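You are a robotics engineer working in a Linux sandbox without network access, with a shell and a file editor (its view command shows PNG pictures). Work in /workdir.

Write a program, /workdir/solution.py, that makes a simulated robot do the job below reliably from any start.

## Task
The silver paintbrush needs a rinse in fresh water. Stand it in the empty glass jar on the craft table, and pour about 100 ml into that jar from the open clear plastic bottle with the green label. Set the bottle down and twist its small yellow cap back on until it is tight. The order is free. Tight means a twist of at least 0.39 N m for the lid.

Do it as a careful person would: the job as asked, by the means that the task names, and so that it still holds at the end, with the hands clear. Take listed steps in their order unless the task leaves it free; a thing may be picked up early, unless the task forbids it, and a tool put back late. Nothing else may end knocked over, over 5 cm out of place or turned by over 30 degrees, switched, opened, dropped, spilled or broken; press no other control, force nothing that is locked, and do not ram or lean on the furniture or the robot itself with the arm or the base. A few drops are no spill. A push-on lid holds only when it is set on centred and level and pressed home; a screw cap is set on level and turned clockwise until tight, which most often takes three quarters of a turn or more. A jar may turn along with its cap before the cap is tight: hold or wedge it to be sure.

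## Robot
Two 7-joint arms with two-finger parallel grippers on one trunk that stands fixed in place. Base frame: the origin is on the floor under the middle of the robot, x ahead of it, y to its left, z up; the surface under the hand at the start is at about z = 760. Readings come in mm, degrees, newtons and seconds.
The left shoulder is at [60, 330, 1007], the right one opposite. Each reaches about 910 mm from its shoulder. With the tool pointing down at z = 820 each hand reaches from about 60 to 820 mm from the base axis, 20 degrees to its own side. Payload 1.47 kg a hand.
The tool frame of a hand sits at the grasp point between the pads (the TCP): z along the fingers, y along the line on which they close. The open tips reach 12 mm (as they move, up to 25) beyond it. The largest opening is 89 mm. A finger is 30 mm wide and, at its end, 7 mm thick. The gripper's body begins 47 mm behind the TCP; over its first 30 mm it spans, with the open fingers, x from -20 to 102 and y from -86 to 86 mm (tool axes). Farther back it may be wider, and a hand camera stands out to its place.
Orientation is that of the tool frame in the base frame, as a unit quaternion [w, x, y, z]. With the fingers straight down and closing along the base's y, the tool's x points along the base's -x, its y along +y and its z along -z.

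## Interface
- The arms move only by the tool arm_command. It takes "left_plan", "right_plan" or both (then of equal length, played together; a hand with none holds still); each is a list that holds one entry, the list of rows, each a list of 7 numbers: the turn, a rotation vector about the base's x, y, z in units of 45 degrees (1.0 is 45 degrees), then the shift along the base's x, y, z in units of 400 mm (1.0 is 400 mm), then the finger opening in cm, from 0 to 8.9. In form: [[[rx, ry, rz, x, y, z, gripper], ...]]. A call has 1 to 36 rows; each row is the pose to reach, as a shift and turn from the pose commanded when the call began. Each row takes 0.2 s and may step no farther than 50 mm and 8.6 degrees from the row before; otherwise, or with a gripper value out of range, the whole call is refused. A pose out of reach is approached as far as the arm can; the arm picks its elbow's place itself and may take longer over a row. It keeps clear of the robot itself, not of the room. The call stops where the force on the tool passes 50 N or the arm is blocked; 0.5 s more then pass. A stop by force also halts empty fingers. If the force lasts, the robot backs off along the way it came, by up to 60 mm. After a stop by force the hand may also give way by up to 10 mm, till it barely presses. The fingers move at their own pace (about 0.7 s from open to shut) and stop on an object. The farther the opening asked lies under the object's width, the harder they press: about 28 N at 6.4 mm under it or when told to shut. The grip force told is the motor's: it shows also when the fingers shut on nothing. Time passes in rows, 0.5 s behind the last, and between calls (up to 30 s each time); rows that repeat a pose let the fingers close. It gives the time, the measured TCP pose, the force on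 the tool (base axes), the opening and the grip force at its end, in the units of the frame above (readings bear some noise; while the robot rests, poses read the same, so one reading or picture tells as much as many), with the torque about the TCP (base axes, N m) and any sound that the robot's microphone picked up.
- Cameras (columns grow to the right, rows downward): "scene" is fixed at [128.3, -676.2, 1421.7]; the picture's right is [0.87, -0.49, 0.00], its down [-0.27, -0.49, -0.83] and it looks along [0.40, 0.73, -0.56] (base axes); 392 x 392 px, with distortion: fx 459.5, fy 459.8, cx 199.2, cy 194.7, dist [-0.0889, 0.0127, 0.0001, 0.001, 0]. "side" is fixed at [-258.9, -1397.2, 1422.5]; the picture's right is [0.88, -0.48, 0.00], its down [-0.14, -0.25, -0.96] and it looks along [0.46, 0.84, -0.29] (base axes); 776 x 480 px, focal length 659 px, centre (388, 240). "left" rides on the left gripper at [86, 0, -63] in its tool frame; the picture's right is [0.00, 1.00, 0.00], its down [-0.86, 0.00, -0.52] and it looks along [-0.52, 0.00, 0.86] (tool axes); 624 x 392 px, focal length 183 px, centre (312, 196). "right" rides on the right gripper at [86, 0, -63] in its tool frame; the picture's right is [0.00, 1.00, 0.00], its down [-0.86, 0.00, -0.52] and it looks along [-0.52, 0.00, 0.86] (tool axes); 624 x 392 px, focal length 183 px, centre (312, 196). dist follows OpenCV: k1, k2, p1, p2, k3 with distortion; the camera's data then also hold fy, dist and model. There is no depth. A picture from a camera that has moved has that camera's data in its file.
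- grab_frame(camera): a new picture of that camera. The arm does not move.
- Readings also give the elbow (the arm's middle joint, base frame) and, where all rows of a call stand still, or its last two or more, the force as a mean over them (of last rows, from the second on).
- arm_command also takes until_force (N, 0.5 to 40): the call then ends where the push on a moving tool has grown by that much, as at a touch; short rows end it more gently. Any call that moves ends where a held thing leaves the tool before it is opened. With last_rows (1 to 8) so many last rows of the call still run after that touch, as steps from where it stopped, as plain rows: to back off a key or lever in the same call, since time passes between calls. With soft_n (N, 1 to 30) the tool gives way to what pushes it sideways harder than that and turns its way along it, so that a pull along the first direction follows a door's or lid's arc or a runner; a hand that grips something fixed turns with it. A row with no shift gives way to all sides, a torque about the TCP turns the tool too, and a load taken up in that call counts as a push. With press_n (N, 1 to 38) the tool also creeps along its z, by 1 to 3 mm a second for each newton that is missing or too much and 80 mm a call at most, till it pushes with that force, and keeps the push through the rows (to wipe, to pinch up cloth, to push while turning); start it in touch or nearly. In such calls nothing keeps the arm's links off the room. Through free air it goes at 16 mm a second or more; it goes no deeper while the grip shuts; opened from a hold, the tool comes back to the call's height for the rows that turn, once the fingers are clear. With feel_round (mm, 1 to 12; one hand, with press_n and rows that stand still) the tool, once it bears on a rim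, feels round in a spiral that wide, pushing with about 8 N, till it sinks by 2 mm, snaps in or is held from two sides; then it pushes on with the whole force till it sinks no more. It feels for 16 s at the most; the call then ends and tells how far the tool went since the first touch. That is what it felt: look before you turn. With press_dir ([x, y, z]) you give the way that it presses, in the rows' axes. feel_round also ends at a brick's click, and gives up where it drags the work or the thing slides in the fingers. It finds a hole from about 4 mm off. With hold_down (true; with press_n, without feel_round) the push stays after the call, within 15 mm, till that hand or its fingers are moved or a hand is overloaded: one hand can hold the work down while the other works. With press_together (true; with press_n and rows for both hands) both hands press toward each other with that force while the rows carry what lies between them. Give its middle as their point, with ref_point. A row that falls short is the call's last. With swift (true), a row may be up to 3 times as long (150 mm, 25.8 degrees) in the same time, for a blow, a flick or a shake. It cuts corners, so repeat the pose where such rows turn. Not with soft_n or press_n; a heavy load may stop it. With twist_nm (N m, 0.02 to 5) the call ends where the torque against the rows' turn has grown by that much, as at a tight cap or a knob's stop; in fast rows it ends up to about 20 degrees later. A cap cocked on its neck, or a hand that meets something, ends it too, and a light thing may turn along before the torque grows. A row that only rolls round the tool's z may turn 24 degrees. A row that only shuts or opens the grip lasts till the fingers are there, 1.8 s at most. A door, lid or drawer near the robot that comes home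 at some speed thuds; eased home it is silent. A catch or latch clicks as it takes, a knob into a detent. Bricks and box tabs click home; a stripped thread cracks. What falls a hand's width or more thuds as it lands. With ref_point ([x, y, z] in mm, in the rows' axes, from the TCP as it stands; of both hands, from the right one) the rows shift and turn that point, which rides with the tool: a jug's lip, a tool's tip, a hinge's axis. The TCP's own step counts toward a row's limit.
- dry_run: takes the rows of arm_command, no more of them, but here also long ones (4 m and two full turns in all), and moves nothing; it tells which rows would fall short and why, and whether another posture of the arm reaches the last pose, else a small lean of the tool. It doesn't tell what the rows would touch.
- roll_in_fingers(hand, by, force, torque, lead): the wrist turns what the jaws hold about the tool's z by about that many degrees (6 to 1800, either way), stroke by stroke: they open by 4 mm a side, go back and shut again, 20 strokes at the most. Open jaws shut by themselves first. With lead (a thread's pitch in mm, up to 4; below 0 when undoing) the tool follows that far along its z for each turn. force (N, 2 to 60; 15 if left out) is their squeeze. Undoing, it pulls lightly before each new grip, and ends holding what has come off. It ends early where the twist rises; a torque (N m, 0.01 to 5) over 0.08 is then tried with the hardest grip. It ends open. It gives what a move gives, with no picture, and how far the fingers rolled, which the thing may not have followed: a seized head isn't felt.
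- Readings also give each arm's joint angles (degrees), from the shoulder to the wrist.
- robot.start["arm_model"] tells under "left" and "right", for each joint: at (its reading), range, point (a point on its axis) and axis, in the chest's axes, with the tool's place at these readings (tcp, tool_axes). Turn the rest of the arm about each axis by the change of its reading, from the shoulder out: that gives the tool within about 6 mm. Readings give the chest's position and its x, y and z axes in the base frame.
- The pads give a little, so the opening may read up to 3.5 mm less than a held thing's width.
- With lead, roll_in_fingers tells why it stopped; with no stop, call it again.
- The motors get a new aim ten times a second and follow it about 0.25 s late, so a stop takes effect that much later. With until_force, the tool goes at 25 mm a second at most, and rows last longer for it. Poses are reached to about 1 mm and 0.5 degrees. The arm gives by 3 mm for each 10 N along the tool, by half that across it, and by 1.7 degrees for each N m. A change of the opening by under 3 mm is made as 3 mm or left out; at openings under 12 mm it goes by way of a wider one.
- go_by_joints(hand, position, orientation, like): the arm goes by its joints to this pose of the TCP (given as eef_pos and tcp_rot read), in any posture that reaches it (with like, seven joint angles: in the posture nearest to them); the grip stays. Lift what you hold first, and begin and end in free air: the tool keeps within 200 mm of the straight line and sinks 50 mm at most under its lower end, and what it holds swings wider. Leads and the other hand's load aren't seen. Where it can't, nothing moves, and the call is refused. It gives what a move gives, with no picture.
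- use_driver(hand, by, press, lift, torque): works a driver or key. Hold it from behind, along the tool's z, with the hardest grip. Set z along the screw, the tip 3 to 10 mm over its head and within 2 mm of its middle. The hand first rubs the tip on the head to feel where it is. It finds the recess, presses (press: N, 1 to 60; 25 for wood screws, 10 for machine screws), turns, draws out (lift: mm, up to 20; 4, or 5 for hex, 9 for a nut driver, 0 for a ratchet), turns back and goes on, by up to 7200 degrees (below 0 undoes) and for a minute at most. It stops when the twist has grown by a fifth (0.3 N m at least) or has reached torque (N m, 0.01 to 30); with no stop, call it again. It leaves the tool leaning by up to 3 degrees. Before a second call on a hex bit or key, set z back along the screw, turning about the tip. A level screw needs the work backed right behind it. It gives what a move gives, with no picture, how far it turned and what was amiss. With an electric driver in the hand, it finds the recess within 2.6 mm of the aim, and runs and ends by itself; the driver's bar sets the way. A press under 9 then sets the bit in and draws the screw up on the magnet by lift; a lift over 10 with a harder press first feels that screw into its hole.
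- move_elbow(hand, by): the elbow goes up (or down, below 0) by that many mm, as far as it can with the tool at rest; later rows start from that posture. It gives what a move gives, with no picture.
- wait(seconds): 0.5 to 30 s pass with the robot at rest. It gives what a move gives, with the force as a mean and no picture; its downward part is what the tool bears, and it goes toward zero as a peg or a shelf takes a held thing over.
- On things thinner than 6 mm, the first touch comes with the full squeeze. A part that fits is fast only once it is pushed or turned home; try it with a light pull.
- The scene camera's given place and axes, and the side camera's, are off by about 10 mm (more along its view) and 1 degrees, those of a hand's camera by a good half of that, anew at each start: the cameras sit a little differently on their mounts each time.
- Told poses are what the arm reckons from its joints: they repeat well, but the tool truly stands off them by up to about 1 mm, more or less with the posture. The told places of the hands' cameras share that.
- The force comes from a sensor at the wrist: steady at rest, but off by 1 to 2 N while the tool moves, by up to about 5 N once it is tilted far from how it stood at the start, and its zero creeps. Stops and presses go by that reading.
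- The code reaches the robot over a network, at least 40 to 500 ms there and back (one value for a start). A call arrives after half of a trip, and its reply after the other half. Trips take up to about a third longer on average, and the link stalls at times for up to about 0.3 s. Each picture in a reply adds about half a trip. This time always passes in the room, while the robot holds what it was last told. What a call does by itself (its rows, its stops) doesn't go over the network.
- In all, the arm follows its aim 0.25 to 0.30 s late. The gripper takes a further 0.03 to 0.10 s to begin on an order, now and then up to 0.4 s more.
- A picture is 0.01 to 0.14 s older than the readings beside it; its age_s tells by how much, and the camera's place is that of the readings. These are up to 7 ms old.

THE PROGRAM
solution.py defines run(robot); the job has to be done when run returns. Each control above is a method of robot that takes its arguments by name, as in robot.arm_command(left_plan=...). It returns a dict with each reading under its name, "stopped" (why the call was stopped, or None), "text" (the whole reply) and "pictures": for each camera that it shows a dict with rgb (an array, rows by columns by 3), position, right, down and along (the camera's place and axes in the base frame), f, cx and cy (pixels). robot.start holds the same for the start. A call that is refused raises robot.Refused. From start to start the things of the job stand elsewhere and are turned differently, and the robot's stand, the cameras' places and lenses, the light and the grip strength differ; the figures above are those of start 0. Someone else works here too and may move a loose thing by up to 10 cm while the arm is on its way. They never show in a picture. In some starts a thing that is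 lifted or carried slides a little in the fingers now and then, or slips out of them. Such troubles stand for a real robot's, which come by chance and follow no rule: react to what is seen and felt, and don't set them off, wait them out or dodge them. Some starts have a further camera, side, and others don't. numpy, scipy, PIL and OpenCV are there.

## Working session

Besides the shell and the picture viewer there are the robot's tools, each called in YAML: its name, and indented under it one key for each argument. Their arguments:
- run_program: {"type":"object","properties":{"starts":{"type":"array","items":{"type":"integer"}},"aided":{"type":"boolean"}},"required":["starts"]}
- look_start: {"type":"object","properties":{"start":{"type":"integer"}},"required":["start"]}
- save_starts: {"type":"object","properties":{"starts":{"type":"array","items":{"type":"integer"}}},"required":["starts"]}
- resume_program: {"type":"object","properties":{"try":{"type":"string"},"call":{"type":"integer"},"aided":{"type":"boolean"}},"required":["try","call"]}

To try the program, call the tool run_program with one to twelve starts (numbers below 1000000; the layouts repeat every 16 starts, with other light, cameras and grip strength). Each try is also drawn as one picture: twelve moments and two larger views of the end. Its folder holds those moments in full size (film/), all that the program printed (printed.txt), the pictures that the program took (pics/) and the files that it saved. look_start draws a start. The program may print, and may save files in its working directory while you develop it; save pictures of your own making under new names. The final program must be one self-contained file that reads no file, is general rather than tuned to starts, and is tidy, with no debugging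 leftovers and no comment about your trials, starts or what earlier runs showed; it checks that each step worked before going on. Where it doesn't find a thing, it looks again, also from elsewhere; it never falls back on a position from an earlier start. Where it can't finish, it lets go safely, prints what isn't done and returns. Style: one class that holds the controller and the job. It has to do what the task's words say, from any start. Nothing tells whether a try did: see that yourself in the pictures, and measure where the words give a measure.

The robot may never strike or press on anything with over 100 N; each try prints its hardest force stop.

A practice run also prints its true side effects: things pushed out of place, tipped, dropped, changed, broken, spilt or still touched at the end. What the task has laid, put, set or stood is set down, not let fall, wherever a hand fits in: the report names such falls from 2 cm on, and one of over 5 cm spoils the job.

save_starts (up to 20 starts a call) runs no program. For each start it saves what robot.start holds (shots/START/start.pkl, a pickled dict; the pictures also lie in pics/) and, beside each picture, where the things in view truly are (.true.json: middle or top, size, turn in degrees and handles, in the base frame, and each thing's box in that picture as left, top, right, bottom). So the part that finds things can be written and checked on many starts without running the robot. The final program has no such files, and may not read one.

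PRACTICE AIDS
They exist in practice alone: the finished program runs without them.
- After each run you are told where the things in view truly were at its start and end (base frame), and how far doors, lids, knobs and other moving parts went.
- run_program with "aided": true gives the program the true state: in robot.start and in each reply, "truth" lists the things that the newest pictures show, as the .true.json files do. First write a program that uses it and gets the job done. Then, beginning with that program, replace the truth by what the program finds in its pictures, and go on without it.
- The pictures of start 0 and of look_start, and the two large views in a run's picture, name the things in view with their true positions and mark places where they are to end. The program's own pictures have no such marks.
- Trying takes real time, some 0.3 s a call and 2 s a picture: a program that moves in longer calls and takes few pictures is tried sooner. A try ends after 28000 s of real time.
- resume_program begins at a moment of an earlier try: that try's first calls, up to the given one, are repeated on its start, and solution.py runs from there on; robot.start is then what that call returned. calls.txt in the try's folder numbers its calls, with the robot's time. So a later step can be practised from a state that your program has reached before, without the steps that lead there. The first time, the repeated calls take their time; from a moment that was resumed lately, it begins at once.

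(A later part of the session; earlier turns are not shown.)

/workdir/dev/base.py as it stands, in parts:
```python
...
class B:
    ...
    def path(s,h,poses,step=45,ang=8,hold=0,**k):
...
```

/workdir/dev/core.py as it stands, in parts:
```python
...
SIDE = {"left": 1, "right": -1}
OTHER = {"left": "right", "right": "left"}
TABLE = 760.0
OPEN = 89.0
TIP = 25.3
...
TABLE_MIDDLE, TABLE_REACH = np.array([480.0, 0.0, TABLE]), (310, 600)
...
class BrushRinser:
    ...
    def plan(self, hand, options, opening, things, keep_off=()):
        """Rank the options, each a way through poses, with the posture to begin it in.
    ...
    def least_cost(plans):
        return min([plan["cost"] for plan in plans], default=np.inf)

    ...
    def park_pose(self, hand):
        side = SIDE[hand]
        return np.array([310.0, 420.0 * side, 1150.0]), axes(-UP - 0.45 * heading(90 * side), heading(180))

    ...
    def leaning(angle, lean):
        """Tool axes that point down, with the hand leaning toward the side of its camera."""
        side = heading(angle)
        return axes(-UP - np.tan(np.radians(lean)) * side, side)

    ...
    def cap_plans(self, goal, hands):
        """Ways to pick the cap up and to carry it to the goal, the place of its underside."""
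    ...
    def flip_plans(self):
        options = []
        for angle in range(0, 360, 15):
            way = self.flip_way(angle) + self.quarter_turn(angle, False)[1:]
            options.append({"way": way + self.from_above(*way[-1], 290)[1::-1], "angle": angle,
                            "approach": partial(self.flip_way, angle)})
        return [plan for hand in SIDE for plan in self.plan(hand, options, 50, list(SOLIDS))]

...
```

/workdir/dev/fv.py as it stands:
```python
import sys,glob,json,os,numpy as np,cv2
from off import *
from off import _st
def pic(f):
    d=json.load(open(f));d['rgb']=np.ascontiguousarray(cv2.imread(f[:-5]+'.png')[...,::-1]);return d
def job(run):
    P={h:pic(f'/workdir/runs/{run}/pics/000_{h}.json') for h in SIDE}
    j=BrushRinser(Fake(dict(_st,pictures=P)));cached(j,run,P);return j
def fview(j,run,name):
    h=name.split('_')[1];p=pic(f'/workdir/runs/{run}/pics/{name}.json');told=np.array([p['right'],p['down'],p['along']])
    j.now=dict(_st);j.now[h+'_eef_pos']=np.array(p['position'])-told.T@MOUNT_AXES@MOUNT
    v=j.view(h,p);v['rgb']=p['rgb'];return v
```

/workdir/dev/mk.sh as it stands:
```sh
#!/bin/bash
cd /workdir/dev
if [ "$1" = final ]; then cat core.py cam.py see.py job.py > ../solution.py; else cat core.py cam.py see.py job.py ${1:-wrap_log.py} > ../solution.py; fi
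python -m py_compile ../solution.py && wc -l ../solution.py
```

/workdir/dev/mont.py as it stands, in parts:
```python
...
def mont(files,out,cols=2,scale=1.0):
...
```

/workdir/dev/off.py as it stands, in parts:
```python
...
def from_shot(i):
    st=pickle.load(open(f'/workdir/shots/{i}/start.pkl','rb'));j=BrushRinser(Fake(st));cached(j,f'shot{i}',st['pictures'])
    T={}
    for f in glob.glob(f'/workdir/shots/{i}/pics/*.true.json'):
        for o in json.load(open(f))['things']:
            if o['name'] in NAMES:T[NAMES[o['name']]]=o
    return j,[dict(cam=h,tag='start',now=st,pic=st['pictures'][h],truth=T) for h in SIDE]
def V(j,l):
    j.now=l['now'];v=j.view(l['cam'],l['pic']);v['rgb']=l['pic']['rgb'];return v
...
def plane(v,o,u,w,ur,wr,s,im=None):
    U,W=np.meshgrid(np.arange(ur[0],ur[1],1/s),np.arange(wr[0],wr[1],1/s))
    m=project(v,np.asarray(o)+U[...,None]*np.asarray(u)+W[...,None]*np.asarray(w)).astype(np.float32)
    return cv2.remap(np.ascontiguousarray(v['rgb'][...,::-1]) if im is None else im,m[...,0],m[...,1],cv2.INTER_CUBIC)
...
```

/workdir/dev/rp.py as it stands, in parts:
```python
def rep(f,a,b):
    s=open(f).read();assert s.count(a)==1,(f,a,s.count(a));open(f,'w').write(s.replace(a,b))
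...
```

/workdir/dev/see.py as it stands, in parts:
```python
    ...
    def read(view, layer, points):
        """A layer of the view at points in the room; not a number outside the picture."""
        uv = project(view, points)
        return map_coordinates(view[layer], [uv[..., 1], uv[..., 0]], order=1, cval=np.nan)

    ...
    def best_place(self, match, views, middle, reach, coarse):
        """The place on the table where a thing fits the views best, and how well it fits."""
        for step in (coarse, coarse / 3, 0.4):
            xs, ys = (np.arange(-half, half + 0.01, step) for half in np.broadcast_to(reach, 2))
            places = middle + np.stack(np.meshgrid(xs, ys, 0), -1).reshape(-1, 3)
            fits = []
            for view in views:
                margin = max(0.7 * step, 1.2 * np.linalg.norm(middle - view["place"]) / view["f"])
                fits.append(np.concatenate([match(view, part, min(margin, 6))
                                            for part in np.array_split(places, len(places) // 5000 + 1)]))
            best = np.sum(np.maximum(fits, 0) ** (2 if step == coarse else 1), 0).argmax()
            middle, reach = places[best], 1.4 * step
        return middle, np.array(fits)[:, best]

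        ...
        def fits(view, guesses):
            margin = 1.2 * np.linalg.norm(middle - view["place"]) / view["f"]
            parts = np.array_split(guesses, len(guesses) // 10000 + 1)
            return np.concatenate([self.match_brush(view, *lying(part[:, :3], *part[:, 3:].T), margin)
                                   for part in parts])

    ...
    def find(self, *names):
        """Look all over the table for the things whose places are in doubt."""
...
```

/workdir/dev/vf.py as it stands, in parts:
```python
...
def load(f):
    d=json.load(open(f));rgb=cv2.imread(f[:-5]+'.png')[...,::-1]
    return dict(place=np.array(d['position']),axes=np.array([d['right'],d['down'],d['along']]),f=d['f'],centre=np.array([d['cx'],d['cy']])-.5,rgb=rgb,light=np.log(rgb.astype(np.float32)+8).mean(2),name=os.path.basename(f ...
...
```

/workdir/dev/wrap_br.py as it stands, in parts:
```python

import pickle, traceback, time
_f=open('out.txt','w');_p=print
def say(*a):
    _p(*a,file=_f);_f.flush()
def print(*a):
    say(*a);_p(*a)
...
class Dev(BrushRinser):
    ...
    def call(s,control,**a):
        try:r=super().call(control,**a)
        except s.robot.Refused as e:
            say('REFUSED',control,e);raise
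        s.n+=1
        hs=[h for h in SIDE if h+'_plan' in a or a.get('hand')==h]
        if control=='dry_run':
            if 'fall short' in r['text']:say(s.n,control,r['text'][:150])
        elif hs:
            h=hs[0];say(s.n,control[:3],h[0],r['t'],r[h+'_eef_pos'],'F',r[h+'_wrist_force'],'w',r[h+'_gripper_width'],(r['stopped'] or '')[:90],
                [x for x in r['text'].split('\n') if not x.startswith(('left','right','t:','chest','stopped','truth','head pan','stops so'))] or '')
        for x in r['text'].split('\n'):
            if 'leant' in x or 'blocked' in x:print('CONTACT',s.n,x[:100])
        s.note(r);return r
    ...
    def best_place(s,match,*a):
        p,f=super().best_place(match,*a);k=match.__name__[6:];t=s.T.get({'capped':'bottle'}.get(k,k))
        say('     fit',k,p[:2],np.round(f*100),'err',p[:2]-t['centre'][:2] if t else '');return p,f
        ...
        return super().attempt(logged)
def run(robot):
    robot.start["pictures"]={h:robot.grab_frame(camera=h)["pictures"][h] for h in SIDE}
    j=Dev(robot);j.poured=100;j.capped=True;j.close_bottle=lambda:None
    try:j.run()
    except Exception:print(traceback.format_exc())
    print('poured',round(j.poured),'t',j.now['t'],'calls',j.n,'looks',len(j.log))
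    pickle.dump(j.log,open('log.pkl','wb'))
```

View /workdir/runs/042_start451/film.png

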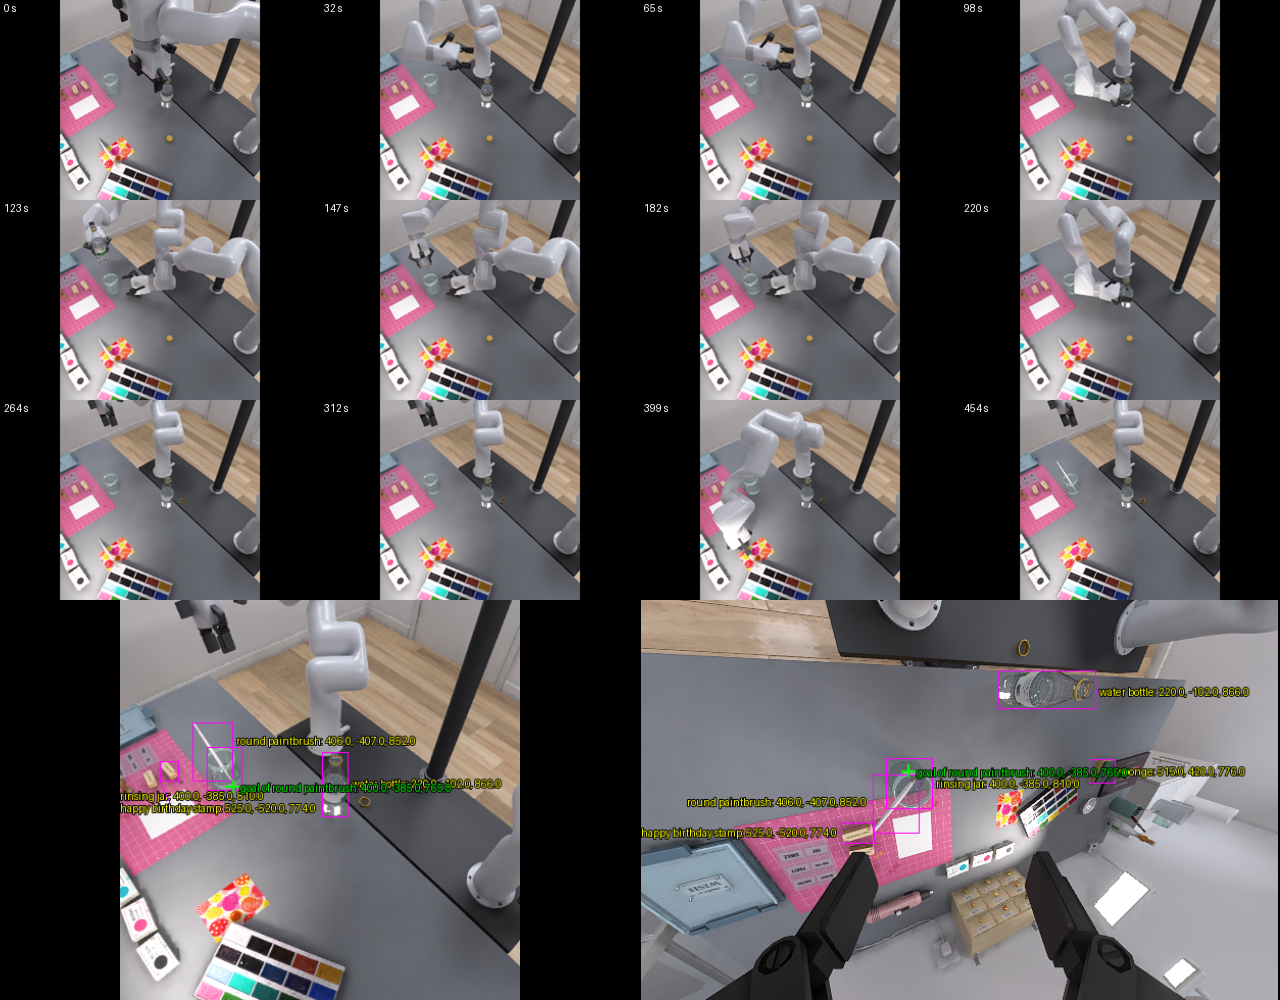

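```bash
cd /workdir; sed -n 305,442p solution.py
```

```text
        alike = np.abs(grouped[:, :, None] - grouped[:, None]).max(-1) < 0.35
        alike &= (miss < 0.01).reshape(len(firsts), 1, len(seeds))
        miss[np.tril(alike, -1).any(-1).ravel()] = 1
        everything = [name for name in SOLIDS if name in self.at]
        start_gap = self.clearance(hand, current[None], self.opening[hand], robot_balls, everything)
        for share in np.linspace(0.1, 1, 10):
            left = np.flatnonzero(miss < 0.01)
            if not len(left):
                return []
            gap = self.clearance(hand, current + share * (q[left] - current), self.opening[hand],
                                 robot_balls, everything)
            miss[left[gap < min(20, start_gap[0] - 2)]] = 1
        pick = (entry.reshape(-1, 1) * len(seeds) + np.arange(len(seeds))).ravel()
        which = np.repeat(np.arange(len(options)), len(seeds))
        q, miss = q[pick], miss[pick]

        q, which = q[miss < 0.01], which[miss < 0.01]
        postures = q[:, None]
        worst = np.tile([1e3, 1e3, 0.0], (len(q), 1))
        for leg in range(1, places.shape[1]):
            shift = places[:, leg] - places[:, leg - 1]
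            spin = Rotation.from_matrix(tools[:, leg] @ tools[:, leg - 1].transpose(0, 2, 1)).as_rotvec()
            size = np.maximum(np.linalg.norm(shift, axis=1) / 40, np.linalg.norm(spin, axis=1) / 0.17)
            count = int(size[which].max(initial=0)) + 1
            for k in range(1, count + 1):
                if not len(q):
                    return []
                place = (places[:, leg - 1] + shift * k / count)[which]
                tool = (Rotation.from_rotvec(spin * k / count).as_matrix() @ tools[:, leg - 1])[which]
                before = q
                q, miss = self.solve(hand, q, place, tool, 3)
                load = None
                if leg > options[0].get("loaded", np.inf):
                    load = loads[which]
                    load[..., :3] = place[:, None] + load[..., :3] @ tool.transpose(0, 2, 1)
                gap = self.clearance(hand, q, opening, robot_balls, things, load)
                slack = np.degrees(np.minimum(q - low, high - q))
                slack[:, 3] = np.minimum(slack[:, 3], np.degrees(q[:, 3]) - 32)
                rate = np.abs(q - before).max(1) / np.maximum(size[which] / count, 0.1)
                worst = np.c_[np.minimum(worst[:, 0], gap), np.minimum(worst[:, 1], slack.min(1)),
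                              np.maximum(worst[:, 2], rate)]
                fine = (miss < 0.01) & (gap > 1) & (slack.min(1) > 2)
                q, which, postures, worst = q[fine], which[fine], postures[fine], worst[fine]
            postures = np.concatenate([postures, q[:, None]], 1)
        cost = (6 * np.maximum(0, 1 - worst[:, 0] / 30) ** 2 + 4 * np.maximum(0, 1 - worst[:, 1] / 25) ** 2
                + 3 * worst[:, 2] + 0.12 * np.abs(postures[:, 0] - current).sum(1)
                + self.dice.uniform(0, self.variety, len(q)))
        for spot in self.poor_spots:
            cost += 2 * np.any(np.linalg.norm(places + tools @ MOUNT - spot, axis=-1) < 70, 1)[which]
        ranked = [dict(options[i], hand=hand, postures=path, room=room, cost=c + options[i].get("cost", 0))
                  for i, path, room, c in zip(which, postures, worst[:, 0], cost)]
        return sorted(ranked, key=lambda plan: plan["cost"])

    @staticmethod
    def least_cost(plans):
        return min([plan["cost"] for plan in plans], default=np.inf)

    def enter(self, plans):
        """Take up the first pose of the best plan that the robot agrees to; return that plan."""
        for plan in sorted(plans, key=lambda plan: plan["cost"])[:8]:
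            hand, way = plan["hand"], plan["way"]
            quaternion = Rotation.from_matrix(way[0][1]).as_quat(scalar_first=True)
            try:
                self.call("go_by_joints", hand=hand, position=way[0][0].tolist(),
                          orientation=quaternion.tolist(), like=np.degrees(plan["postures"][0]).tolist())
            except self.robot.Refused:
                continue
            self.aim[hand] = way[0]
            if self.now["stopped"]:
                self.aim[hand] = self.pose(hand)
                raise RuntimeError(f"the {hand} hand was stopped: {self.now['stopped']}")
            trial = {hand + "_plan": [self.rows(hand, way[1:], way[0])]}
            if "fall short" not in self.call("dry_run", **trial)["text"]:
                return plan
        raise RuntimeError("no clear way was found")

    def park_pose(self, hand):
        side = SIDE[hand]
        return np.array([310.0, 420.0 * side, 1150.0]), axes(-UP - 0.45 * heading(90 * side), heading(180))

    def park(self, hand):
        pose = self.park_pose(hand)
        if np.linalg.norm(self.aim[hand][0] - pose[0]) > 5:
            with suppress(RuntimeError):
                self.enter(self.plan(hand, [{"way": [pose, pose]}], self.opening[hand], []))

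    # ---------------------------------------------------------------- ways

    def bottle_way(self, angle, stations=((85, 250), (62, 115))):
        """From stations (behind, above) to a grip round the bottle, with the fingers nearly level."""
        ahead = heading(angle)
        tool = axes(ahead - DIP * UP, UP)
        hold = self.at["bottle"] + GRIP_HEIGHT * UP + GRIP_DEPTH * ahead
        return [(hold - behind * ahead + above * UP, tool) for behind, above in (*stations, (0, 0))]

    def pour_pose(self, angle, tilt):
        """The pose that tips the bottle forward with its lip low over the jar's middle."""
        ahead = heading(angle)
        back = np.interp(tilt, [0, 45, 85], [60, 2, 6])
        heights = np.arange(LIP_HEIGHT + 1)
        along, across = heights - LIP_HEIGHT, np.interp(heights, *BOTTLE_OUTLINE) - LIP_RADIUS
        sin, cos = np.sin(np.radians(tilt)), np.cos(np.radians(tilt))
        over_table = np.interp(tilt, [25, POUR_READY], [85, 55])
        over_jar = np.interp(tilt, [0, 15, 40, 70], [LIFT, 140, 130, 114])
        floor = np.interp(along * sin + across * cos - back, [-100, -52], [over_table, over_jar])
        lip = self.at["jar"] - back * ahead + np.max(floor - along * cos + across * sin) * UP
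        tip = turn(np.cross(UP, ahead), tilt)
        reach = (LIP_HEIGHT - GRIP_HEIGHT) * UP + (LIP_RADIUS - GRIP_DEPTH) * ahead
        tool = tip @ axes(ahead - DIP * UP, UP)
        return lip - tip @ reach - np.minimum(tool @ self.creep, [np.inf, np.inf, 0]), tool

    def pour_plans(self):
        options = []
        pours = {angle: [self.pour_pose(angle, tilt) for tilt in (0, 25, 50, 75, 100)]
                 for angle in range(0, 360, 15)}
        for angle in range(0, 360, 15):
            way = self.bottle_way(angle)
            hold, tool = way[-1]
            for swing in range(-150, 151, 15):
                options.append({
                    "way": way + [(hold + LIFT * UP, tool)] + pours[(angle + swing) % 360],
                    "approach": partial(self.bottle_way, angle), "load": HELD_BOTTLE[:-1], "loaded": 2,
                    "angle": angle + swing, "cost": abs(swing) / 150})
        plans = [plan for hand in SIDE for plan in self.plan(hand, options, OPEN, ["jar"])]
        return self.watchable(plans, ["jar"])

    def set_down_plans(self, hand):
        """Ways to stand the lifted bottle at or beside its place, clear of the jar, and to leave it."""
        ahead, away = self.aim[hand][1][:, 2], unit(self.at["bottle"] - self.at["jar"])
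        options = []
        for swing, shift in product(range(-75, 76, 15), (0, 25, 45, 80)):
            way = self.bottle_way(np.degrees(np.arctan2(ahead[1], ahead[0])) + swing)
            way = [(place + shift * away, tool) for place, tool in way[::-1]]
            options.append({"way": [self.aim[hand], (way[0][0] + LIFT * UP, way[0][1]), *way],
                            "load": HELD_BOTTLE, "loaded": 0, "spot": self.at["bottle"] + shift * away,
                            "cost": abs(swing) / 10 + shift / 5})
        return [plan for plan in self.plan(hand, options, OPEN, ["jar"])
                if np.abs(plan["postures"][0] - self.joints(hand)).max() < 0.35]
```

```bash
cd /workdir/dev; cat > pl.py <<'E'
from fv import *
run='042_start451';j=job(run)
names=[os.path.basename(f)[:-4] for f in sorted(glob.glob(f'/workdir/runs/{run}/pics/*.png')) if 150<int(os.path.basename(f)[:3])<243]
views=[fview(j,run,n) for n in names];ims=[]
for n,v in zip(names,views):
    out=[]
    for z in (720,730,740,750,760):
        p,f=j.best_place(j.match_cap,[v],np.array([40,0,z],float),(130,250),6);out.append(f'{p[:2].round()} {f[0]:.2f}')
    print(n,v['place'].round(),*out)
    im=plane(v,[0,0,740],[0,-1,0],[1,0,0],(-480,480),(-220,260),0.4);cv2.putText(im,n,(4,16),0,0.5,(0,0,255),1)
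    for x in (-100,0,100,200):cv2.line(im,(0,int((x+220)*.4)),(10,int((x+220)*.4)),(0,255,0),1)
    ims.append(im)
mont(ims,'m.png',4,1)
E
python pl.py; python - <<'E'
import pickle
s=pickle.load(open('/workdir/shots/0/start.pkl','rb'));print(s['arm_model']['right']['point'],s['chest position'])
import glob
print({tuple(round(x) for x in pickle.load(open(f,'rb'))['chest position']) for f in glob.glob('/workdir/shots/*/start.pkl')})
E
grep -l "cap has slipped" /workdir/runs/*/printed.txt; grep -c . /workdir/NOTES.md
```

```text
160_left [ 383.  106. 1135.] [-101. -261.] 0.00 [-101. -261.] 0.00 [-101. -261.] 0.00 [-101. -261.] 0.00 [-101. -261.] 0.00
165_right [ 382.  -96. 1131.] [-101. -261.] 0.00 [-101. -261.] 0.00 [-101. -261.] 0.00 [-101. -261.] 0.00 [-101. -261.] 0.00
171_left [ 243.  266. 1136.] [128. -82.] 0.04 [130. -72.] 0.04 [133. -64.] 0.04 [136. -55.] 0.04 [138. -46.] 0.04
176_right [ 502.    2. 1131.] [-101. -261.] 0.00 [-101. -261.] 0.00 [-101. -261.] 0.00 [-101. -261.] 0.00 [-101. -261.] 0.00
181_left [ 383.  366. 1135.] [-101. -261.] 0.00 [-101. -261.] 0.00 [-101. -261.] 0.00 [-101. -261.] 0.00 [-101. -261.] 0.00
187_right [ 242. -257. 1130.] [171.  91.] 0.15 [174.  82.] 0.14 [134. -65.] 0.06 [136. -70.] 0.06 [138. -75.] 0.05
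192_right [ 382. -357. 1131.] [-101. -261.] 0.00 [-101. -261.] 0.00 [-101. -261.] 0.00 [-101. -261.] 0.00 [-101. -261.] 0.00
197_left [ 353.  119. 1136.] [-101. -261.] 0.00 [-101. -261.] 0.00 [-101. -261.] 0.00 [-101. -261.] 0.00 [-101. -261.] 0.00
203_right [ 411. -119. 1130.] [-101. -261.] 0.00 [-101. -261.] 0.00 [-101. -261.] 0.00 [-101. -261.] 0.00 [-101. -261.] 0.00
208_left [ 264.  269. 1136.] [156.  74.] 0.00 [167. 247.] 0.00 [162. 140.] 0.00 [163. 102.] 0.00 [165. 106.] 0.00
214_left [ 518.   32. 1135.] [-101. -261.] 0.00 [-101. -261.] 0.00 [-101. -261.] 0.00 [-101. -261.] 0.00 [-101. -261.] 0.00
219_left [ 373.  379. 1136.] [-101. -261.] 0.00 [-101. -261.] 0.00 [-101. -261.] 0.00 [-101. -261.] 0.00 [-101. -261.] 0.00
224_right [ 255. -291. 1130.] [168. 120.] 0.16 [175. 114.] 0.17 [177. 105.] 0.16 [178.  92.] 0.14 [178.  85.] 0.12
229_right [ 366. -399. 1130.] [-101. -261.] 0.00 [-101. -261.] 0.00 [-101. -261.] 0.00 [-101. -261.] 0.00 [-101. -261.] 0.00
235_left [ 383.  106. 1135.] [-101. -261.] 0.00 [-101. -261.] 0.00 [-101. -261.] 0.00 [-101. -261.] 0.00 [-101. -261.] 0.00
241_right [ 457.  -60. 1131.] [116. -65.] 0.24 [124. -64.] 0.24 [133. -64.] 0.24 [141. -64.] 0.23 [150. -64.] 0.22
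[[60.0, -330.0, 0.0], [60.0, -330.0, 0.0], [17.7, -449.8, 264.0], [54.5, -418.3, 284.2], [295.8, -220.4, 445.1], [295.8, -220.4, 445.1], [352.0, -169.5, 348.0]] [0.1, 0.0, 1007.1]
{(0, 0, 1007)}
/workdir/runs/034_start243/printed.txt
21
```

View /workdir/dev/m.png

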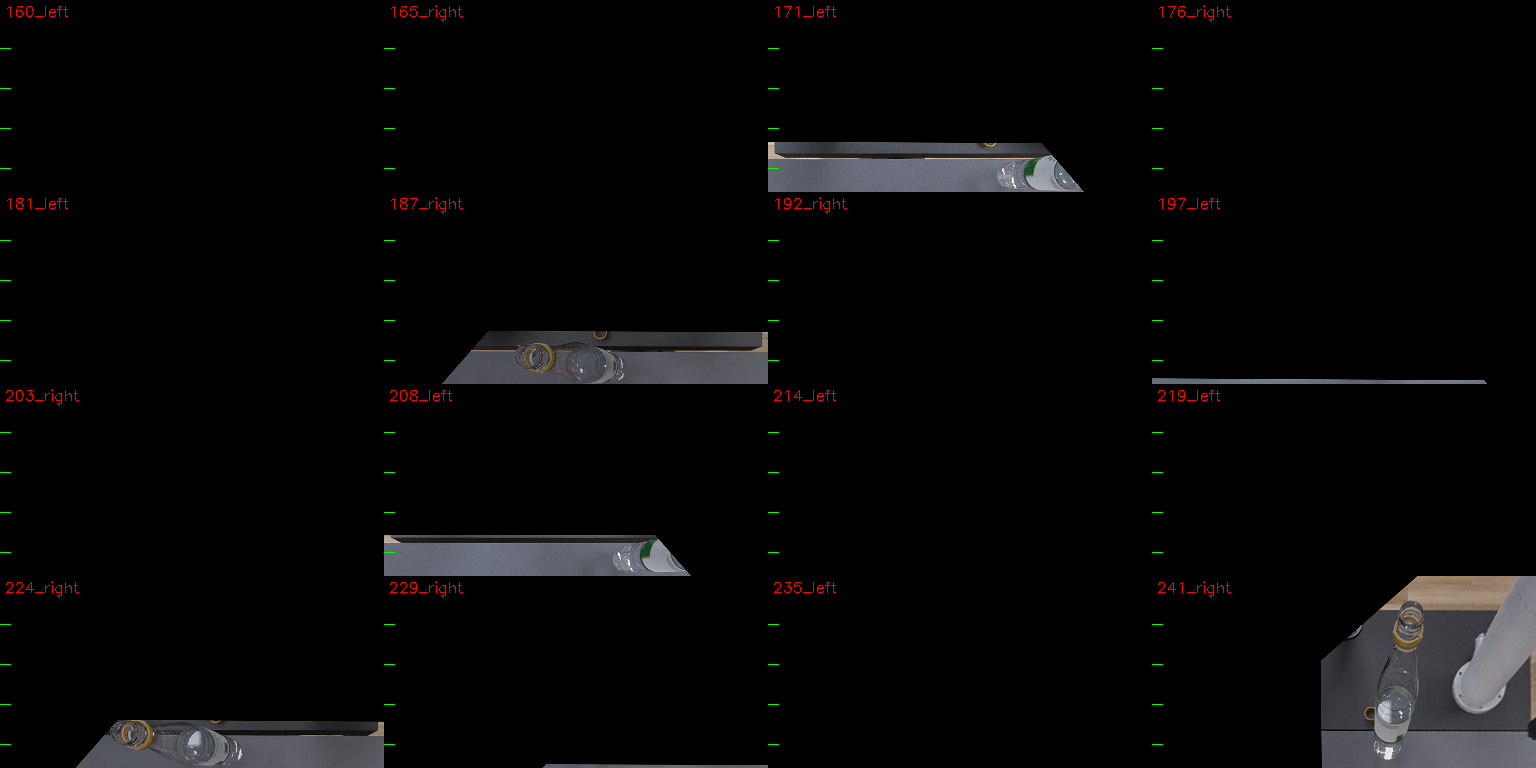

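```bash
cd /workdir/dev; mkdir -p bak42; cp core.py cam.py see.py job.py bak42/; cp ../solution.py bak42/solution_final.py; cat rp.py; grep -n "locate(\|TABLE_MIDDLE\|TABLE_REACH\|LOOKOUTS\|best_place(" core.py cam.py see.py job.py; cat > pl2.py <<'E'
from fv import *
run='042_start451';j=job(run);j.now=dict(_st)
for h in SIDE:
    p=j.park_pose(h);pl=j.plan(h,[{"way":[p,p]}],OPEN,[]);j.now[h+'_joint angles']=np.degrees(pl[0]['postures'][0])
j.at=dict(bottle=np.array([220,-102,760.]),jar=np.array([400,-385,760.]),cap=np.array([133,-64,740.]))
for h in SIDE:
  for spot in ((200,100),(200,-100),(230,0),(150,100),(150,0)):
    spot=np.array(spot)*[1,SIDE[h]]
    options=[{"way":[(np.r_[spot,TABLE+310],j.leaning(a,0))]*2,'a':a} for a in range(0,360,30)]
    P=j.plan(h,options,OPEN,[]);best={}
    for p in P:best.setdefault(p['a'],round(p['cost'],1))
    print(h,spot,dict(sorted(best.items())))
for goal in (np.array([220,-102,760+253.]),np.array([360,60,790.])):
    P=j.cap_plans(goal,SIDE);print(len(P),[(p['hand'],p['angle'],p['lean'],round(p['room']),round(p['cost'],1)) for p in P[:6]])
print(j.least_cost(j.flip_plans()))
E
python pl2.py
```

```text
def rep(f,a,b):
    s=open(f).read();assert s.count(a)==1,(f,a,s.count(a));open(f,'w').write(s.replace(a,b))
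def between(f,a,b,new):
    s=open(f).read();i=s.index(a);k=s.index(b,i);open(f,'w').write(s[:i]+new+s[k:])
core.py:42:TABLE_MIDDLE, TABLE_REACH = np.array([480.0, 0.0, TABLE]), (310, 600)
core.py:43:LOOKOUTS = np.array([(470, 100), (470, -100), (590, 0), (330, 260), (330, -260), (470, 360), (470, -360)])
see.py:55:    def best_place(self, match, views, middle, reach, coarse):
see.py:217:        return self.best_place(self.match_capped, [view], self.at["bottle"], 6, 4)[1][0] > 0.45
see.py:219:    def locate(self, name, views, near):
see.py:224:        middle, reach = (self.at[name], 125) if near else (TABLE_MIDDLE, TABLE_REACH)
see.py:230:            place, fits = self.best_place(getattr(self, "match_" + kind), views, middle, reach, step)
see.py:243:        last = self.at.get(name, TABLE_MIDDLE)
see.py:244:        remote = np.linalg.norm(LOOKOUTS - last[:2], axis=1)
see.py:245:        remote += self.dice.uniform(0, 150 * self.variety, len(LOOKOUTS))
see.py:246:        spots = LOOKOUTS[remote.argsort()]
see.py:266:                if self.locate(name, [view], False):
see.py:280:        if not self.locate(name, [view], True):
job.py:32:            self.locate(way["thing"], [self.look(hand)], True)
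job.py:114:            place, fits = self.best_place(self.match_jar, [view], self.at["jar"], 16, 4)
job.py:368:            self.locate(name, views, False)Traceback (most recent call last):
  File "/workdir/dev/pl2.py", line 2, in <module>
    run='042_start451';j=job(run);j.now=dict(_st)
                                             ^^^
NameError: name '_st' is not defined
```

```bash
cd /workdir/dev; sed -i '1a from off import _st' pl2.py; python pl2.py
```

```text
left [200 100] {0: np.float64(0.8), 30: np.float64(0.9), 60: np.float64(1.0), 90: np.float64(0.8), 120: np.float64(0.2), 150: np.float64(0.3), 180: np.float64(0.4), 210: np.float64(0.4), 240: np.float64(0.5), 270: np.float64(0.5), 300: np.float64(0.6), 330: np.float64(0.7)}
left [ 200 -100] {0: np.float64(0.9), 30: np.float64(1.0), 60: np.float64(1.0), 90: np.float64(1.3), 120: np.float64(1.7), 150: np.float64(0.4), 180: np.float64(0.5), 210: np.float64(0.5), 240: np.float64(0.6), 270: np.float64(0.6), 300: np.float64(0.8), 330: np.float64(0.8)}
left [230   0] {0: np.float64(0.9), 30: np.float64(0.9), 60: np.float64(1.0), 90: np.float64(1.1), 120: np.float64(0.3), 150: np.float64(0.3), 180: np.float64(0.4), 210: np.float64(0.5), 240: np.float64(0.5), 270: np.float64(0.6), 300: np.float64(0.6), 330: np.float64(0.8)}
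left [150 100] {0: np.float64(0.8), 30: np.float64(0.9), 60: np.float64(1.0), 90: np.float64(0.5), 120: np.float64(0.3), 150: np.float64(0.3), 180: np.float64(0.4), 210: np.float64(0.5), 240: np.float64(0.5), 270: np.float64(0.6), 300: np.float64(0.6), 330: np.float64(0.7)}
left [150   0] {0: np.float64(0.9), 30: np.float64(0.9), 60: np.float64(1.0), 90: np.float64(1.1), 120: np.float64(0.3), 150: np.float64(0.4), 180: np.float64(0.4), 210: np.float64(0.5), 240: np.float64(0.6), 270: np.float64(0.6), 300: np.float64(0.7), 330: np.float64(0.8)}
right [ 200 -100] {0: np.float64(0.8), 30: np.float64(0.8), 60: np.float64(0.6), 90: np.float64(0.5), 120: np.float64(0.5), 150: np.float64(0.4), 180: np.float64(0.4), 210: np.float64(0.3), 240: np.float64(0.2), 270: np.float64(0.8), 300: np.float64(1.0), 330: np.float64(0.9)}
right [200 100] {0: np.float64(0.9), 30: np.float64(0.9), 60: np.float64(0.8), 90: np.float64(0.7), 120: np.float64(0.6), 150: np.float64(0.5), 180: np.float64(0.4), 210: np.float64(0.4), 240: np.float64(1.6), 270: np.float64(1.3), 300: np.float64(1.0), 330: np.float64(1.0)}
right [230   0] {0: np.float64(0.9), 30: np.float64(0.8), 60: np.float64(0.6), 90: np.float64(0.6), 120: np.float64(0.5), 150: np.float64(0.4), 180: np.float64(0.4), 210: np.float64(0.3), 240: np.float64(0.3), 270: np.float64(1.1), 300: np.float64(1.0), 330: np.float64(0.9)}
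right [ 150 -100] {0: np.float64(0.8), 30: np.float64(0.8), 60: np.float64(0.6), 90: np.float64(0.6), 120: np.float64(0.5), 150: np.float64(0.5), 180: np.float64(0.4), 210: np.float64(0.3), 240: np.float64(0.3), 270: np.float64(0.5), 300: np.float64(1.0), 330: np.float64(0.9)}
right [150   0] {0: np.float64(0.9), 30: np.float64(0.8), 60: np.float64(0.7), 90: np.float64(0.6), 120: np.float64(0.6), 150: np.float64(0.5), 180: np.float64(0.4), 210: np.float64(0.4), 240: np.float64(0.3), 270: np.float64(1.2), 300: np.float64(1.0), 330: np.float64(1.0)}
411 [('left', 210, 12, 27, np.float64(3.0)), ('left', 195, 12, 25, np.float64(3.1)), ('left', 255, 12, 27, np.float64(3.3)), ('left', 180, 12, 23, np.float64(3.3)), ('left', 135, 12, 22, np.float64(3.3)), ('left', 240, 12, 25, np.float64(3.3))]
108 [('left', 150, 12, 17, np.float64(4.4)), ('left', 165, 12, 17, np.float64(4.7)), ('left', 180, 12, 13, np.float64(5.1)), ('left', 180, 24, 25, np.float64(6.1)), ('left', 165, 12, 17, np.float64(6.1)), ('left', 165, 24, 25, np.float64(6.7))]
inf
```

```bash
cd /workdir/dev; python - <<'E'
from rp import *
rep('core.py','''TABLE = 760.0
''','''TABLE, PLATE, PLATE_EDGE = 760.0, 740.0, 165.0
''')
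rep('core.py','''TABLE_MIDDLE, TABLE_REACH = np.array([480.0, 0.0, TABLE]), (310, 600)
LOOKOUTS = np.array([(470, 100), (470, -100), (590, 0), (330, 260), (330, -260), (470, 360), (470, -360)])
''','''
# Where to search, as middle and reach, and from where. The cap may also roll onto the arms' base plate.
TABLE_AREA = np.array([480.0, 0.0, TABLE]), (310, 600)
CAP_AREA = np.array([360.0, 0.0, TABLE]), (430, 600)
LOOKOUTS = np.array([(470, 100), (470, -100), (590, 0), (330, 260), (330, -260), (470, 360), (470, -360)])
CAP_LOOKOUTS = np.r_[LOOKOUTS, [(130, 100), (130, -100)]]
''')
rep('see.py','''        middle, reach = (self.at[name], 125) if near else (TABLE_MIDDLE, TABLE_REACH)
''','''        middle, reach = (self.at[name], 125) if near else CAP_AREA if name == "cap" else TABLE_AREA
''')
rep('see.py','''        last = self.at.get(name, TABLE_MIDDLE)
        remote = np.linalg.norm(LOOKOUTS - last[:2], axis=1)
        remote += self.dice.uniform(0, 150 * self.variety, len(LOOKOUTS))
        spots = LOOKOUTS[remote.argsort()]
''','''        spots = CAP_LOOKOUTS if name == "cap" else LOOKOUTS
        remote = np.linalg.norm(spots - self.at.get(name, TABLE_AREA[0])[:2], axis=1)
        spots = spots[np.argsort(remote + self.dice.uniform(0, 150 * self.variety, len(spots)))]
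''')
rep('see.py','''        """The place on the table where a thing fits the views best, and how well it fits."""
''','''        """The place on table or plate where a thing fits the views best, and how well it fits."""
''')
rep('see.py','''            places = middle + np.stack(np.meshgrid(xs, ys, 0), -1).reshape(-1, 3)
''','''            places = middle + np.stack(np.meshgrid(xs, ys, 0), -1).reshape(-1, 3)
            places[:, 2] = np.where(places[:, 0] < PLATE_EDGE, PLATE, TABLE)
''')
E
python - <<'E'
s=open('/workdir/dev/wrap_br.py').read()
i=s.index('def run(robot):')
s=s[:i]+'''    def find(s,*names):
        try:return super().find(*names)
        except LookupError as e:
            if 'cap' not in str(e) or getattr(s,'helped',0)>1:raise
            s.helped=getattr(s,'helped',0)+1;print('HELPED',e)
            s.at['cap']=np.array([133.,-64,740]);s.cap_flipped=True;s.unsure.discard('cap')
def run(robot):
    robot.start["pictures"]={h:robot.grab_frame(camera=h)["pictures"][h] for h in SIDE}
    j=Dev(robot);j.poured=100;j.stand_brush=lambda:None
    try:j.run()
    except Exception:print(traceback.format_exc())
    print('poured',round(j.poured),'t',j.now['t'],'calls',j.n,'looks',len(j.log))
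    pickle.dump(j.log,open('log.pkl','wb'))
'''
s=s.replace("say(s.n,control,r['text'][:150])","say(s.n,control,r['text'][:400])").replace("import pickle, traceback, time","import pickle, traceback, time\nATTEMPTS=6")
open('/workdir/dev/wrap_pl.py','w').write(s)
E
cd /workdir/dev; cat > pl3.py <<'E'
from off import *
import sys
bad=0;n=0
for d in sorted(glob.glob('/workdir/shots/*'),key=lambda s:int(s.split('/')[-1])):
    i=int(d.split('/')[-1]);j,L=from_shot(i);views=[V(j,l) for l in L]
    a=j.best_place(j.match_cap,views,*TABLE_AREA,6);b=j.best_place(j.match_cap,views,*CAP_AREA,6);n+=1
    if np.abs(a[0]-b[0]).max()>0.5:print(i,a,b)
print(n)
E
time python pl3.py; ./mk.sh wrap_pl.py; sed -n 121,133p ../runs/042_start451/calls.txt
```

```text
136
1416 ../solution.py
121 248.9 s grab_frame
122 252.0 s arm_command
123 253.4 s arm_command
124 254.5 s arm_command
125 256.6 s arm_command
126 258.1 s arm_command
127 259.5 s arm_command
128 261.5 s arm_command
129 263.7 s go_by_joints
130 264.0 s dry_run
131 265.4 s arm_command
132 267.6 s go_by_joints
133 267.9 s dry_run
real	2m57.058s
user	2m54.871s
sys	0m0.580s
```

resume_program:
  try: "042_start451"
  call: 131

```text
start 451: the program ran to its end; ended at 561 s after 117 calls; force stops 0; side effects: none; picture: runs/043_start451/film.png
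truly, at the start (base frame, mm): round paintbrush middle [626.0, -51.0, 777.0], turned 90.0 degrees; rinse jar top [400.0, -385.0, 765.0], turned 172.0 degrees; water bottle middle [221.0, -104.0, 866.0], turned -107.0 degrees; rinsing jar middle [400.0, -385.0, 810.0], turned 172.0 degrees; lid middle [350.0, 70.0, 766.0], turned -90.0 degrees; black paint pan middle [598.0, 85.0, 774.0], turned -60.0 degrees
truly, at the end (base frame, mm): round paintbrush middle [626.0, -51.0, 777.0], turned 90.0 degrees; rinse jar top [400.0, -385.0, 765.0], turned 172.0 degrees; water bottle middle [220.0, -102.0, 866.0], turned -120.0 degrees; rinsing jar middle [400.0, -385.0, 810.0], turned 172.0 degrees; lid middle [220.0, -102.0, 970.0], turned -99.0 degrees; sponge middle [515.0, 420.0, 776.0]; happy birthday stamp middle [525.0, -520.0, 774.0], turned -86.0 degrees
! close_bottle 12 293.6 the cap lies the other way up ['fetch_cap', 'take', 'confirm']
poured 100 t 561.3 calls 115 looks 17
```

```bash
cd /workdir; cut -c1-210 runs/043_start451/out.txt
```

```text
     fit jar [ 402.5 -384.7] [74. 61.] err 
     fit bottle [ 220. -102.] [59. 91.] err 
     fit cap [133.2 -64. ] [59. 56.] err 
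1 arm r 270.6 [309.8, -420.0, 1149.5] F [0.5, 0.7, 0.1] w 88.4  
2 arm r 271.7 [309.8, -420.0, 1149.5] F [0.2, 0.5, 0.3] w 88.4  
3 arm r 272.7 [309.8, -420.0, 1149.5] F [0.3, 0.5, 0.2] w 88.4  
4 arm l 273.8 [309.8, 420.2, 1149.8] F [0.0, -0.3, 0.4] w 88.8  
5 arm l 274.9 [309.8, 420.2, 1149.8] F [-0.2, -0.4, 0.5] w 88.8  
6 arm l 275.9 [309.8, 420.2, 1149.8] F [-0.1, -0.4, 0.4] w 88.8  
== STEP pour 275.9
== STEP close_bottle 275.9
7 go_ l 281.2 [109.9, -77.2, 1049.6] F [-0.1, -0.2, -0.1] w 88.8  
   LOOK 2 left confirm<take
     fit cap [131.  -63.8] [47.] err 
10 arm l 283.4 [110.4, -77.0, 1049.9] F [-0.1, -0.1, -0.1] w 50.0  
11 arm l 293.6 [118.2, -70.5, 813.0] F [-0.2, -0.2, 0.0] w 50.0  
   LOOK 3 left confirm<take
     fit cap [134.4 -63.6] [35.] err 
     open side True
! close_bottle 12 293.6 the cap lies the other way up ['fetch_cap', 'take', 'confirm']
13 arm l 295.3 [118.2, -70.7, 813.3] F [-0.2, -0.2, -0.1] w 50.0  
14 arm l 298.8 [111.1, -76.6, 1050.3] F [0.2, -0.3, 0.0] w 50.0  
15 go_ l 301.6 [309.8, 421.0, 1149.7] F [-0.4, -0.4, 0.5] w 50.0  
17 arm l 303.3 [309.7, 420.2, 1150.1] F [-0.1, -0.2, 0.6] w 88.8  
== STEP close_bottle 303.3
18 go_ l 316.6 [111.2, -76.8, 1049.7] F [0.0, 0.0, 0.0] w 88.8  
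   LOOK 4 left confirm<take
     fit cap [131.  -64.2] [46.] err 
21 arm l 318.9 [111.6, -76.7, 1050.1] F [-0.2, -0.1, 0.0] w 50.0  
22 arm l 329.2 [118.1, -71.4, 813.4] F [-0.2, -0.3, 0.0] w 50.0  
   LOOK 5 left confirm<take
     fit cap [134.4 -63.6] [35.] err 
     open side True
24 arm l 332.7 [129.5, -66.3, 769.7] F [0.0, -0.2, 0.1] w 50.0  
25 arm l 334.8 [129.4, -66.3, 769.9] F [-0.1, -0.1, 0.0] w 31.2  
26 arm l 336.0 [129.5, -65.5, 789.9] F [-0.1, -0.3, 0.0] w 31.2  
27 arm l 338.2 [124.9, -68.8, 1029.9] F [-0.1, -0.3, 0.0] w 31.2  
28 arm l 340.0 [295.1, -2.9, 1030.3] F [-0.4, -0.3, 0.1] w 31.2  
29 arm l 342.4 [294.8, -3.1, 809.3] F [-0.3, -0.2, -0.1] w 31.2  
30 arm l 344.7 [295.4, -2.5, 789.6] F [-0.3, -0.1, 0.6] w 31.2 stopped in row 7 (left hand): the force on the tool changed by as much as was asked; the c 
31 arm l 345.9 [295.5, -2.8, 789.6] F [-0.3, 0.0, 0.6] w 31.2 stopped in row 2 (left hand): the force on the tool changed by as much as was asked; the c 
32 arm l 347.3 [295.5, -2.8, 789.6] F [-0.1, -0.2, 0.0] w 50.4  
33 arm l 350.9 [277.0, -12.7, 1049.5] F [0.0, -0.2, -0.1] w 50.4  
34 go_ l 353.4 [309.5, 420.5, 1149.9] F [-0.6, -0.1, 0.7] w 50.4  
36 arm l 355.4 [309.7, 420.1, 1149.8] F [-0.3, -0.3, 0.7] w 88.8  
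37 go_ r 358.1 [367.6, -67.1, 1029.5] F [0.5, 0.4, -0.1] w 88.4  
   LOOK 6 right confirm<take
     fit cap [298.6  -2.2] [50.] err 
40 arm r 360.3 [367.6, -67.4, 1029.7] F [0.6, 0.3, 0.0] w 49.6  
41 arm r 369.9 [333.1, -37.3, 813.5] F [0.4, 0.5, 0.1] w 49.6  
   LOOK 7 right confirm<take
     fit cap [298.4  -1.2] [42.] err 
     open side True
43 arm r 373.3 [306.6, -10.4, 788.1] F [0.2, 0.3, -0.1] w 49.6  
44 arm r 374.7 [306.8, -9.9, 788.1] F [0.4, 0.5, -0.1] w 31.2  
45 arm r 378.8 [284.8, 13.2, 806.5] F [0.2, 0.2, 0.9] w 31.2  
46 arm r 381.3 [283.5, 14.1, 791.4] F [0.0, 0.1, 0.7] w 31.2  
47 arm r 382.5 [283.5, 14.3, 791.6] F [0.1, 0.0, 0.7] w 50.4  
48 arm r 384.2 [282.7, 13.7, 826.6] F [0.1, 0.3, 0.6] w 50.4  
49 arm r 388.2 [337.2, -40.4, 823.4] F [0.3, 0.5, -0.1] w 50.4  
50 arm r 392.1 [310.5, -13.8, 787.5] F [0.6, 0.6, 0.0] w 50.4  
51 arm r 393.5 [310.6, -13.9, 787.6] F [0.5, 0.4, 0.0] w 31.2  
52 arm r 397.6 [291.6, 5.7, 810.9] F [0.3, 0.1, 0.5] w 31.2  
53 arm r 400.6 [290.0, 7.6, 789.8] F [0.0, 0.2, 0.8] w 31.2  
54 arm r 401.9 [289.9, 7.6, 789.8] F [0.2, 0.1, 0.8] w 50.4  
55 arm r 402.9 [289.9, 7.6, 789.8] F [-0.1, 0.2, 1.0] w 50.4  
56 arm r 406.7 [250.1, 46.8, 1049.4] F [0.3, 0.0, 0.7] w 50.4  
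57 go_ r 411.7 [310.4, -420.2, 1150.6] F [0.5, 0.8, 0.4] w 50.4  
59 arm r 413.4 [310.3, -420.2, 1150.2] F [0.6, 0.6, 0.0] w 88.4  
60 go_ l 415.6 [470.4, 99.3, 1069.6] F [0.2, -0.5, -0.2] w 88.8  
   LOOK 8 left survey<find
63 go_ l 418.9 [309.6, 420.4, 1149.8] F [-0.1, -0.4, 0.5] w 88.8  
     fit capped [ 206.5 -115.5] [0.] err 
     fit cap [686.4 206.4] [24.] err 
65 go_ r 425.5 [129.7, -99.8, 1070.5] F [0.4, 0.1, 0.4] w 88.4  
   LOOK 9 right survey<find
68 go_ r 428.4 [310.0, -421.4, 1149.9] F [0.9, 0.9, 0.3] w 88.4  
     fit capped [ 217.5 -102.3] [15.] err 
     fit cap [298.8  -2.8] [54.] err 
     open side False
70 go_ l 434.8 [298.8, -1.9, 1050.0] F [0.1, -0.1, -0.2] w 88.8  
   LOOK 10 left confirm<take
     fit cap [297.   -2.2] [50.] err 
73 arm l 437.8 [298.0, -2.5, 1049.8] F [-0.1, -0.2, 0.1] w 50.0  
74 arm l 447.3 [296.7, -2.2, 831.8] F [-0.1, -0.3, -0.1] w 50.0  
   LOOK 11 left confirm<take
     fit cap [297.6  -2.4] [48.] err 
     open side False
76 arm l 450.8 [297.4, -1.8, 787.1] F [-0.1, -0.2, 0.1] w 50.0  
77 arm l 452.5 [297.4, -1.8, 787.2] F [-0.1, -0.1, 0.0] w 31.2  
78 arm l 453.5 [297.8, -2.1, 807.1] F [-0.1, -0.3, 0.1] w 31.2  
79 arm l 455.6 [298.4, -2.4, 1039.3] F [0.1, -0.2, -0.4] w 31.2  
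80 arm l 457.0 [219.4, -102.3, 1040.2] F [0.1, -0.2, 0.2] w 31.2  
81 go_ r 460.2 [379.8, -144.7, 1092.4] F [-0.2, 0.3, 0.0] w 88.4  
   LOOK 12 left confirm<take
     fit bottle [ 218.4 -102. ] [115.] err 
84 arm r 462.1 [379.7, -144.8, 1092.1] F [-0.2, 0.3, 0.1] w 88.4  
85 arm r 471.8 [295.5, -122.9, 886.5] F [-0.1, 0.3, -0.1] w 88.4  
   LOOK 13 left confirm<take
     fit bottle [ 218.4 -102. ] [119.] err 
87 arm r 477.2 [213.3, -100.1, 842.1] F [0.1, 0.1, 0.0] w 88.4  
88 arm r 479.1 [214.1, -100.9, 842.3] F [0.4, 0.1, 0.1] w 58.4  
   LOOK 14 left confirm<seat_cap
     fit bottle [ 219. -102.] [100.] err 
90 arm l 481.4 [219.8, -102.1, 1008.0] F [-0.1, -0.1, 0.0] w 31.2  
91 arm l 482.4 [214.4, -100.6, 1007.2] F [-0.1, -0.3, 0.2] w 31.2  
92 arm l 485.3 [214.5, -101.1, 997.4] F [-0.2, -0.1, 0.7] w 31.2 stopped in row 10 (left hand): the force on the tool changed by as much as was asked; the  
93 arm l 486.5 [214.0, -100.7, 1008.1] F [0.0, -0.2, 0.0] w 31.2  
94 arm l 487.6 [218.8, -101.7, 1008.0] F [-0.2, -0.1, 0.1] w 31.2  
95 arm l 491.3 [219.1, -102.0, 990.8] F [0.1, -0.1, 0.4] w 31.2 stopped in row 15 (left hand): the force on the tool changed by as much as was asked; the  
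96 arm l 492.5 [218.4, -101.5, 991.0] F [0.0, -0.3, 0.1] w 50.4  
97 arm l 494.7 [218.8, -101.2, 1100.0] F [-0.1, -0.1, 0.0] w 50.4  
98 go_ l 496.2 [218.8, -101.6, 1100.1] F [0.0, -0.1, 0.2] w 50.4  
   LOOK 15 left confirm<tighten
     fit capped [ 220.1 -101.8] [72.] err 
101 arm l 498.1 [218.8, -101.5, 1100.0] F [-0.1, -0.2, 0.1] w 50.4  
102 arm l 501.5 [219.5, -101.6, 1038.4] F [-0.1, -0.1, 0.2] w 50.4  
   LOOK 16 left confirm<tighten
     fit capped [ 219.4 -102. ] [69.] err 
104 arm l 504.8 [220.0, -102.0, 993.6] F [-0.1, -0.3, 0.2] w 50.4  
105 rol l 539.4 [219.1, -101.6, 991.9] F [-0.2, -0.2, 0.2] w 47.6 the twist at the wrist rose to the torque asked for ['fingers rolled: 248.0', 'strokes: 4']
106 arm l 540.9 [219.1, -101.6, 991.9] F [-0.2, -0.2, 0.1] w 50.4  
107 arm l 542.9 [220.7, -101.5, 1091.3] F [-0.1, -0.2, -0.1] w 50.4  
108 go_ l 546.1 [310.0, 419.8, 1149.9] F [-0.3, -0.4, 0.5] w 50.4  
110 arm l 547.9 [310.0, 419.7, 1149.9] F [-0.4, -0.3, 0.6] w 88.4  
111 arm r 549.3 [213.9, -100.8, 842.3] F [0.2, 0.6, -0.2] w 88.8  
112 arm r 553.5 [380.0, -144.7, 1091.8] F [0.3, 0.5, -0.2] w 88.8  
113 go_ r 559.9 [310.0, -420.4, 1150.0] F [0.5, 1.1, 0.0] w 88.8  
115 arm r 561.3 [310.1, -420.3, 1150.1] F [0.5, 1.2, 0.2] w 88.8  
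== STEP <lambda> 561.3
poured 100 t 561.3 calls 115 looks 17
```

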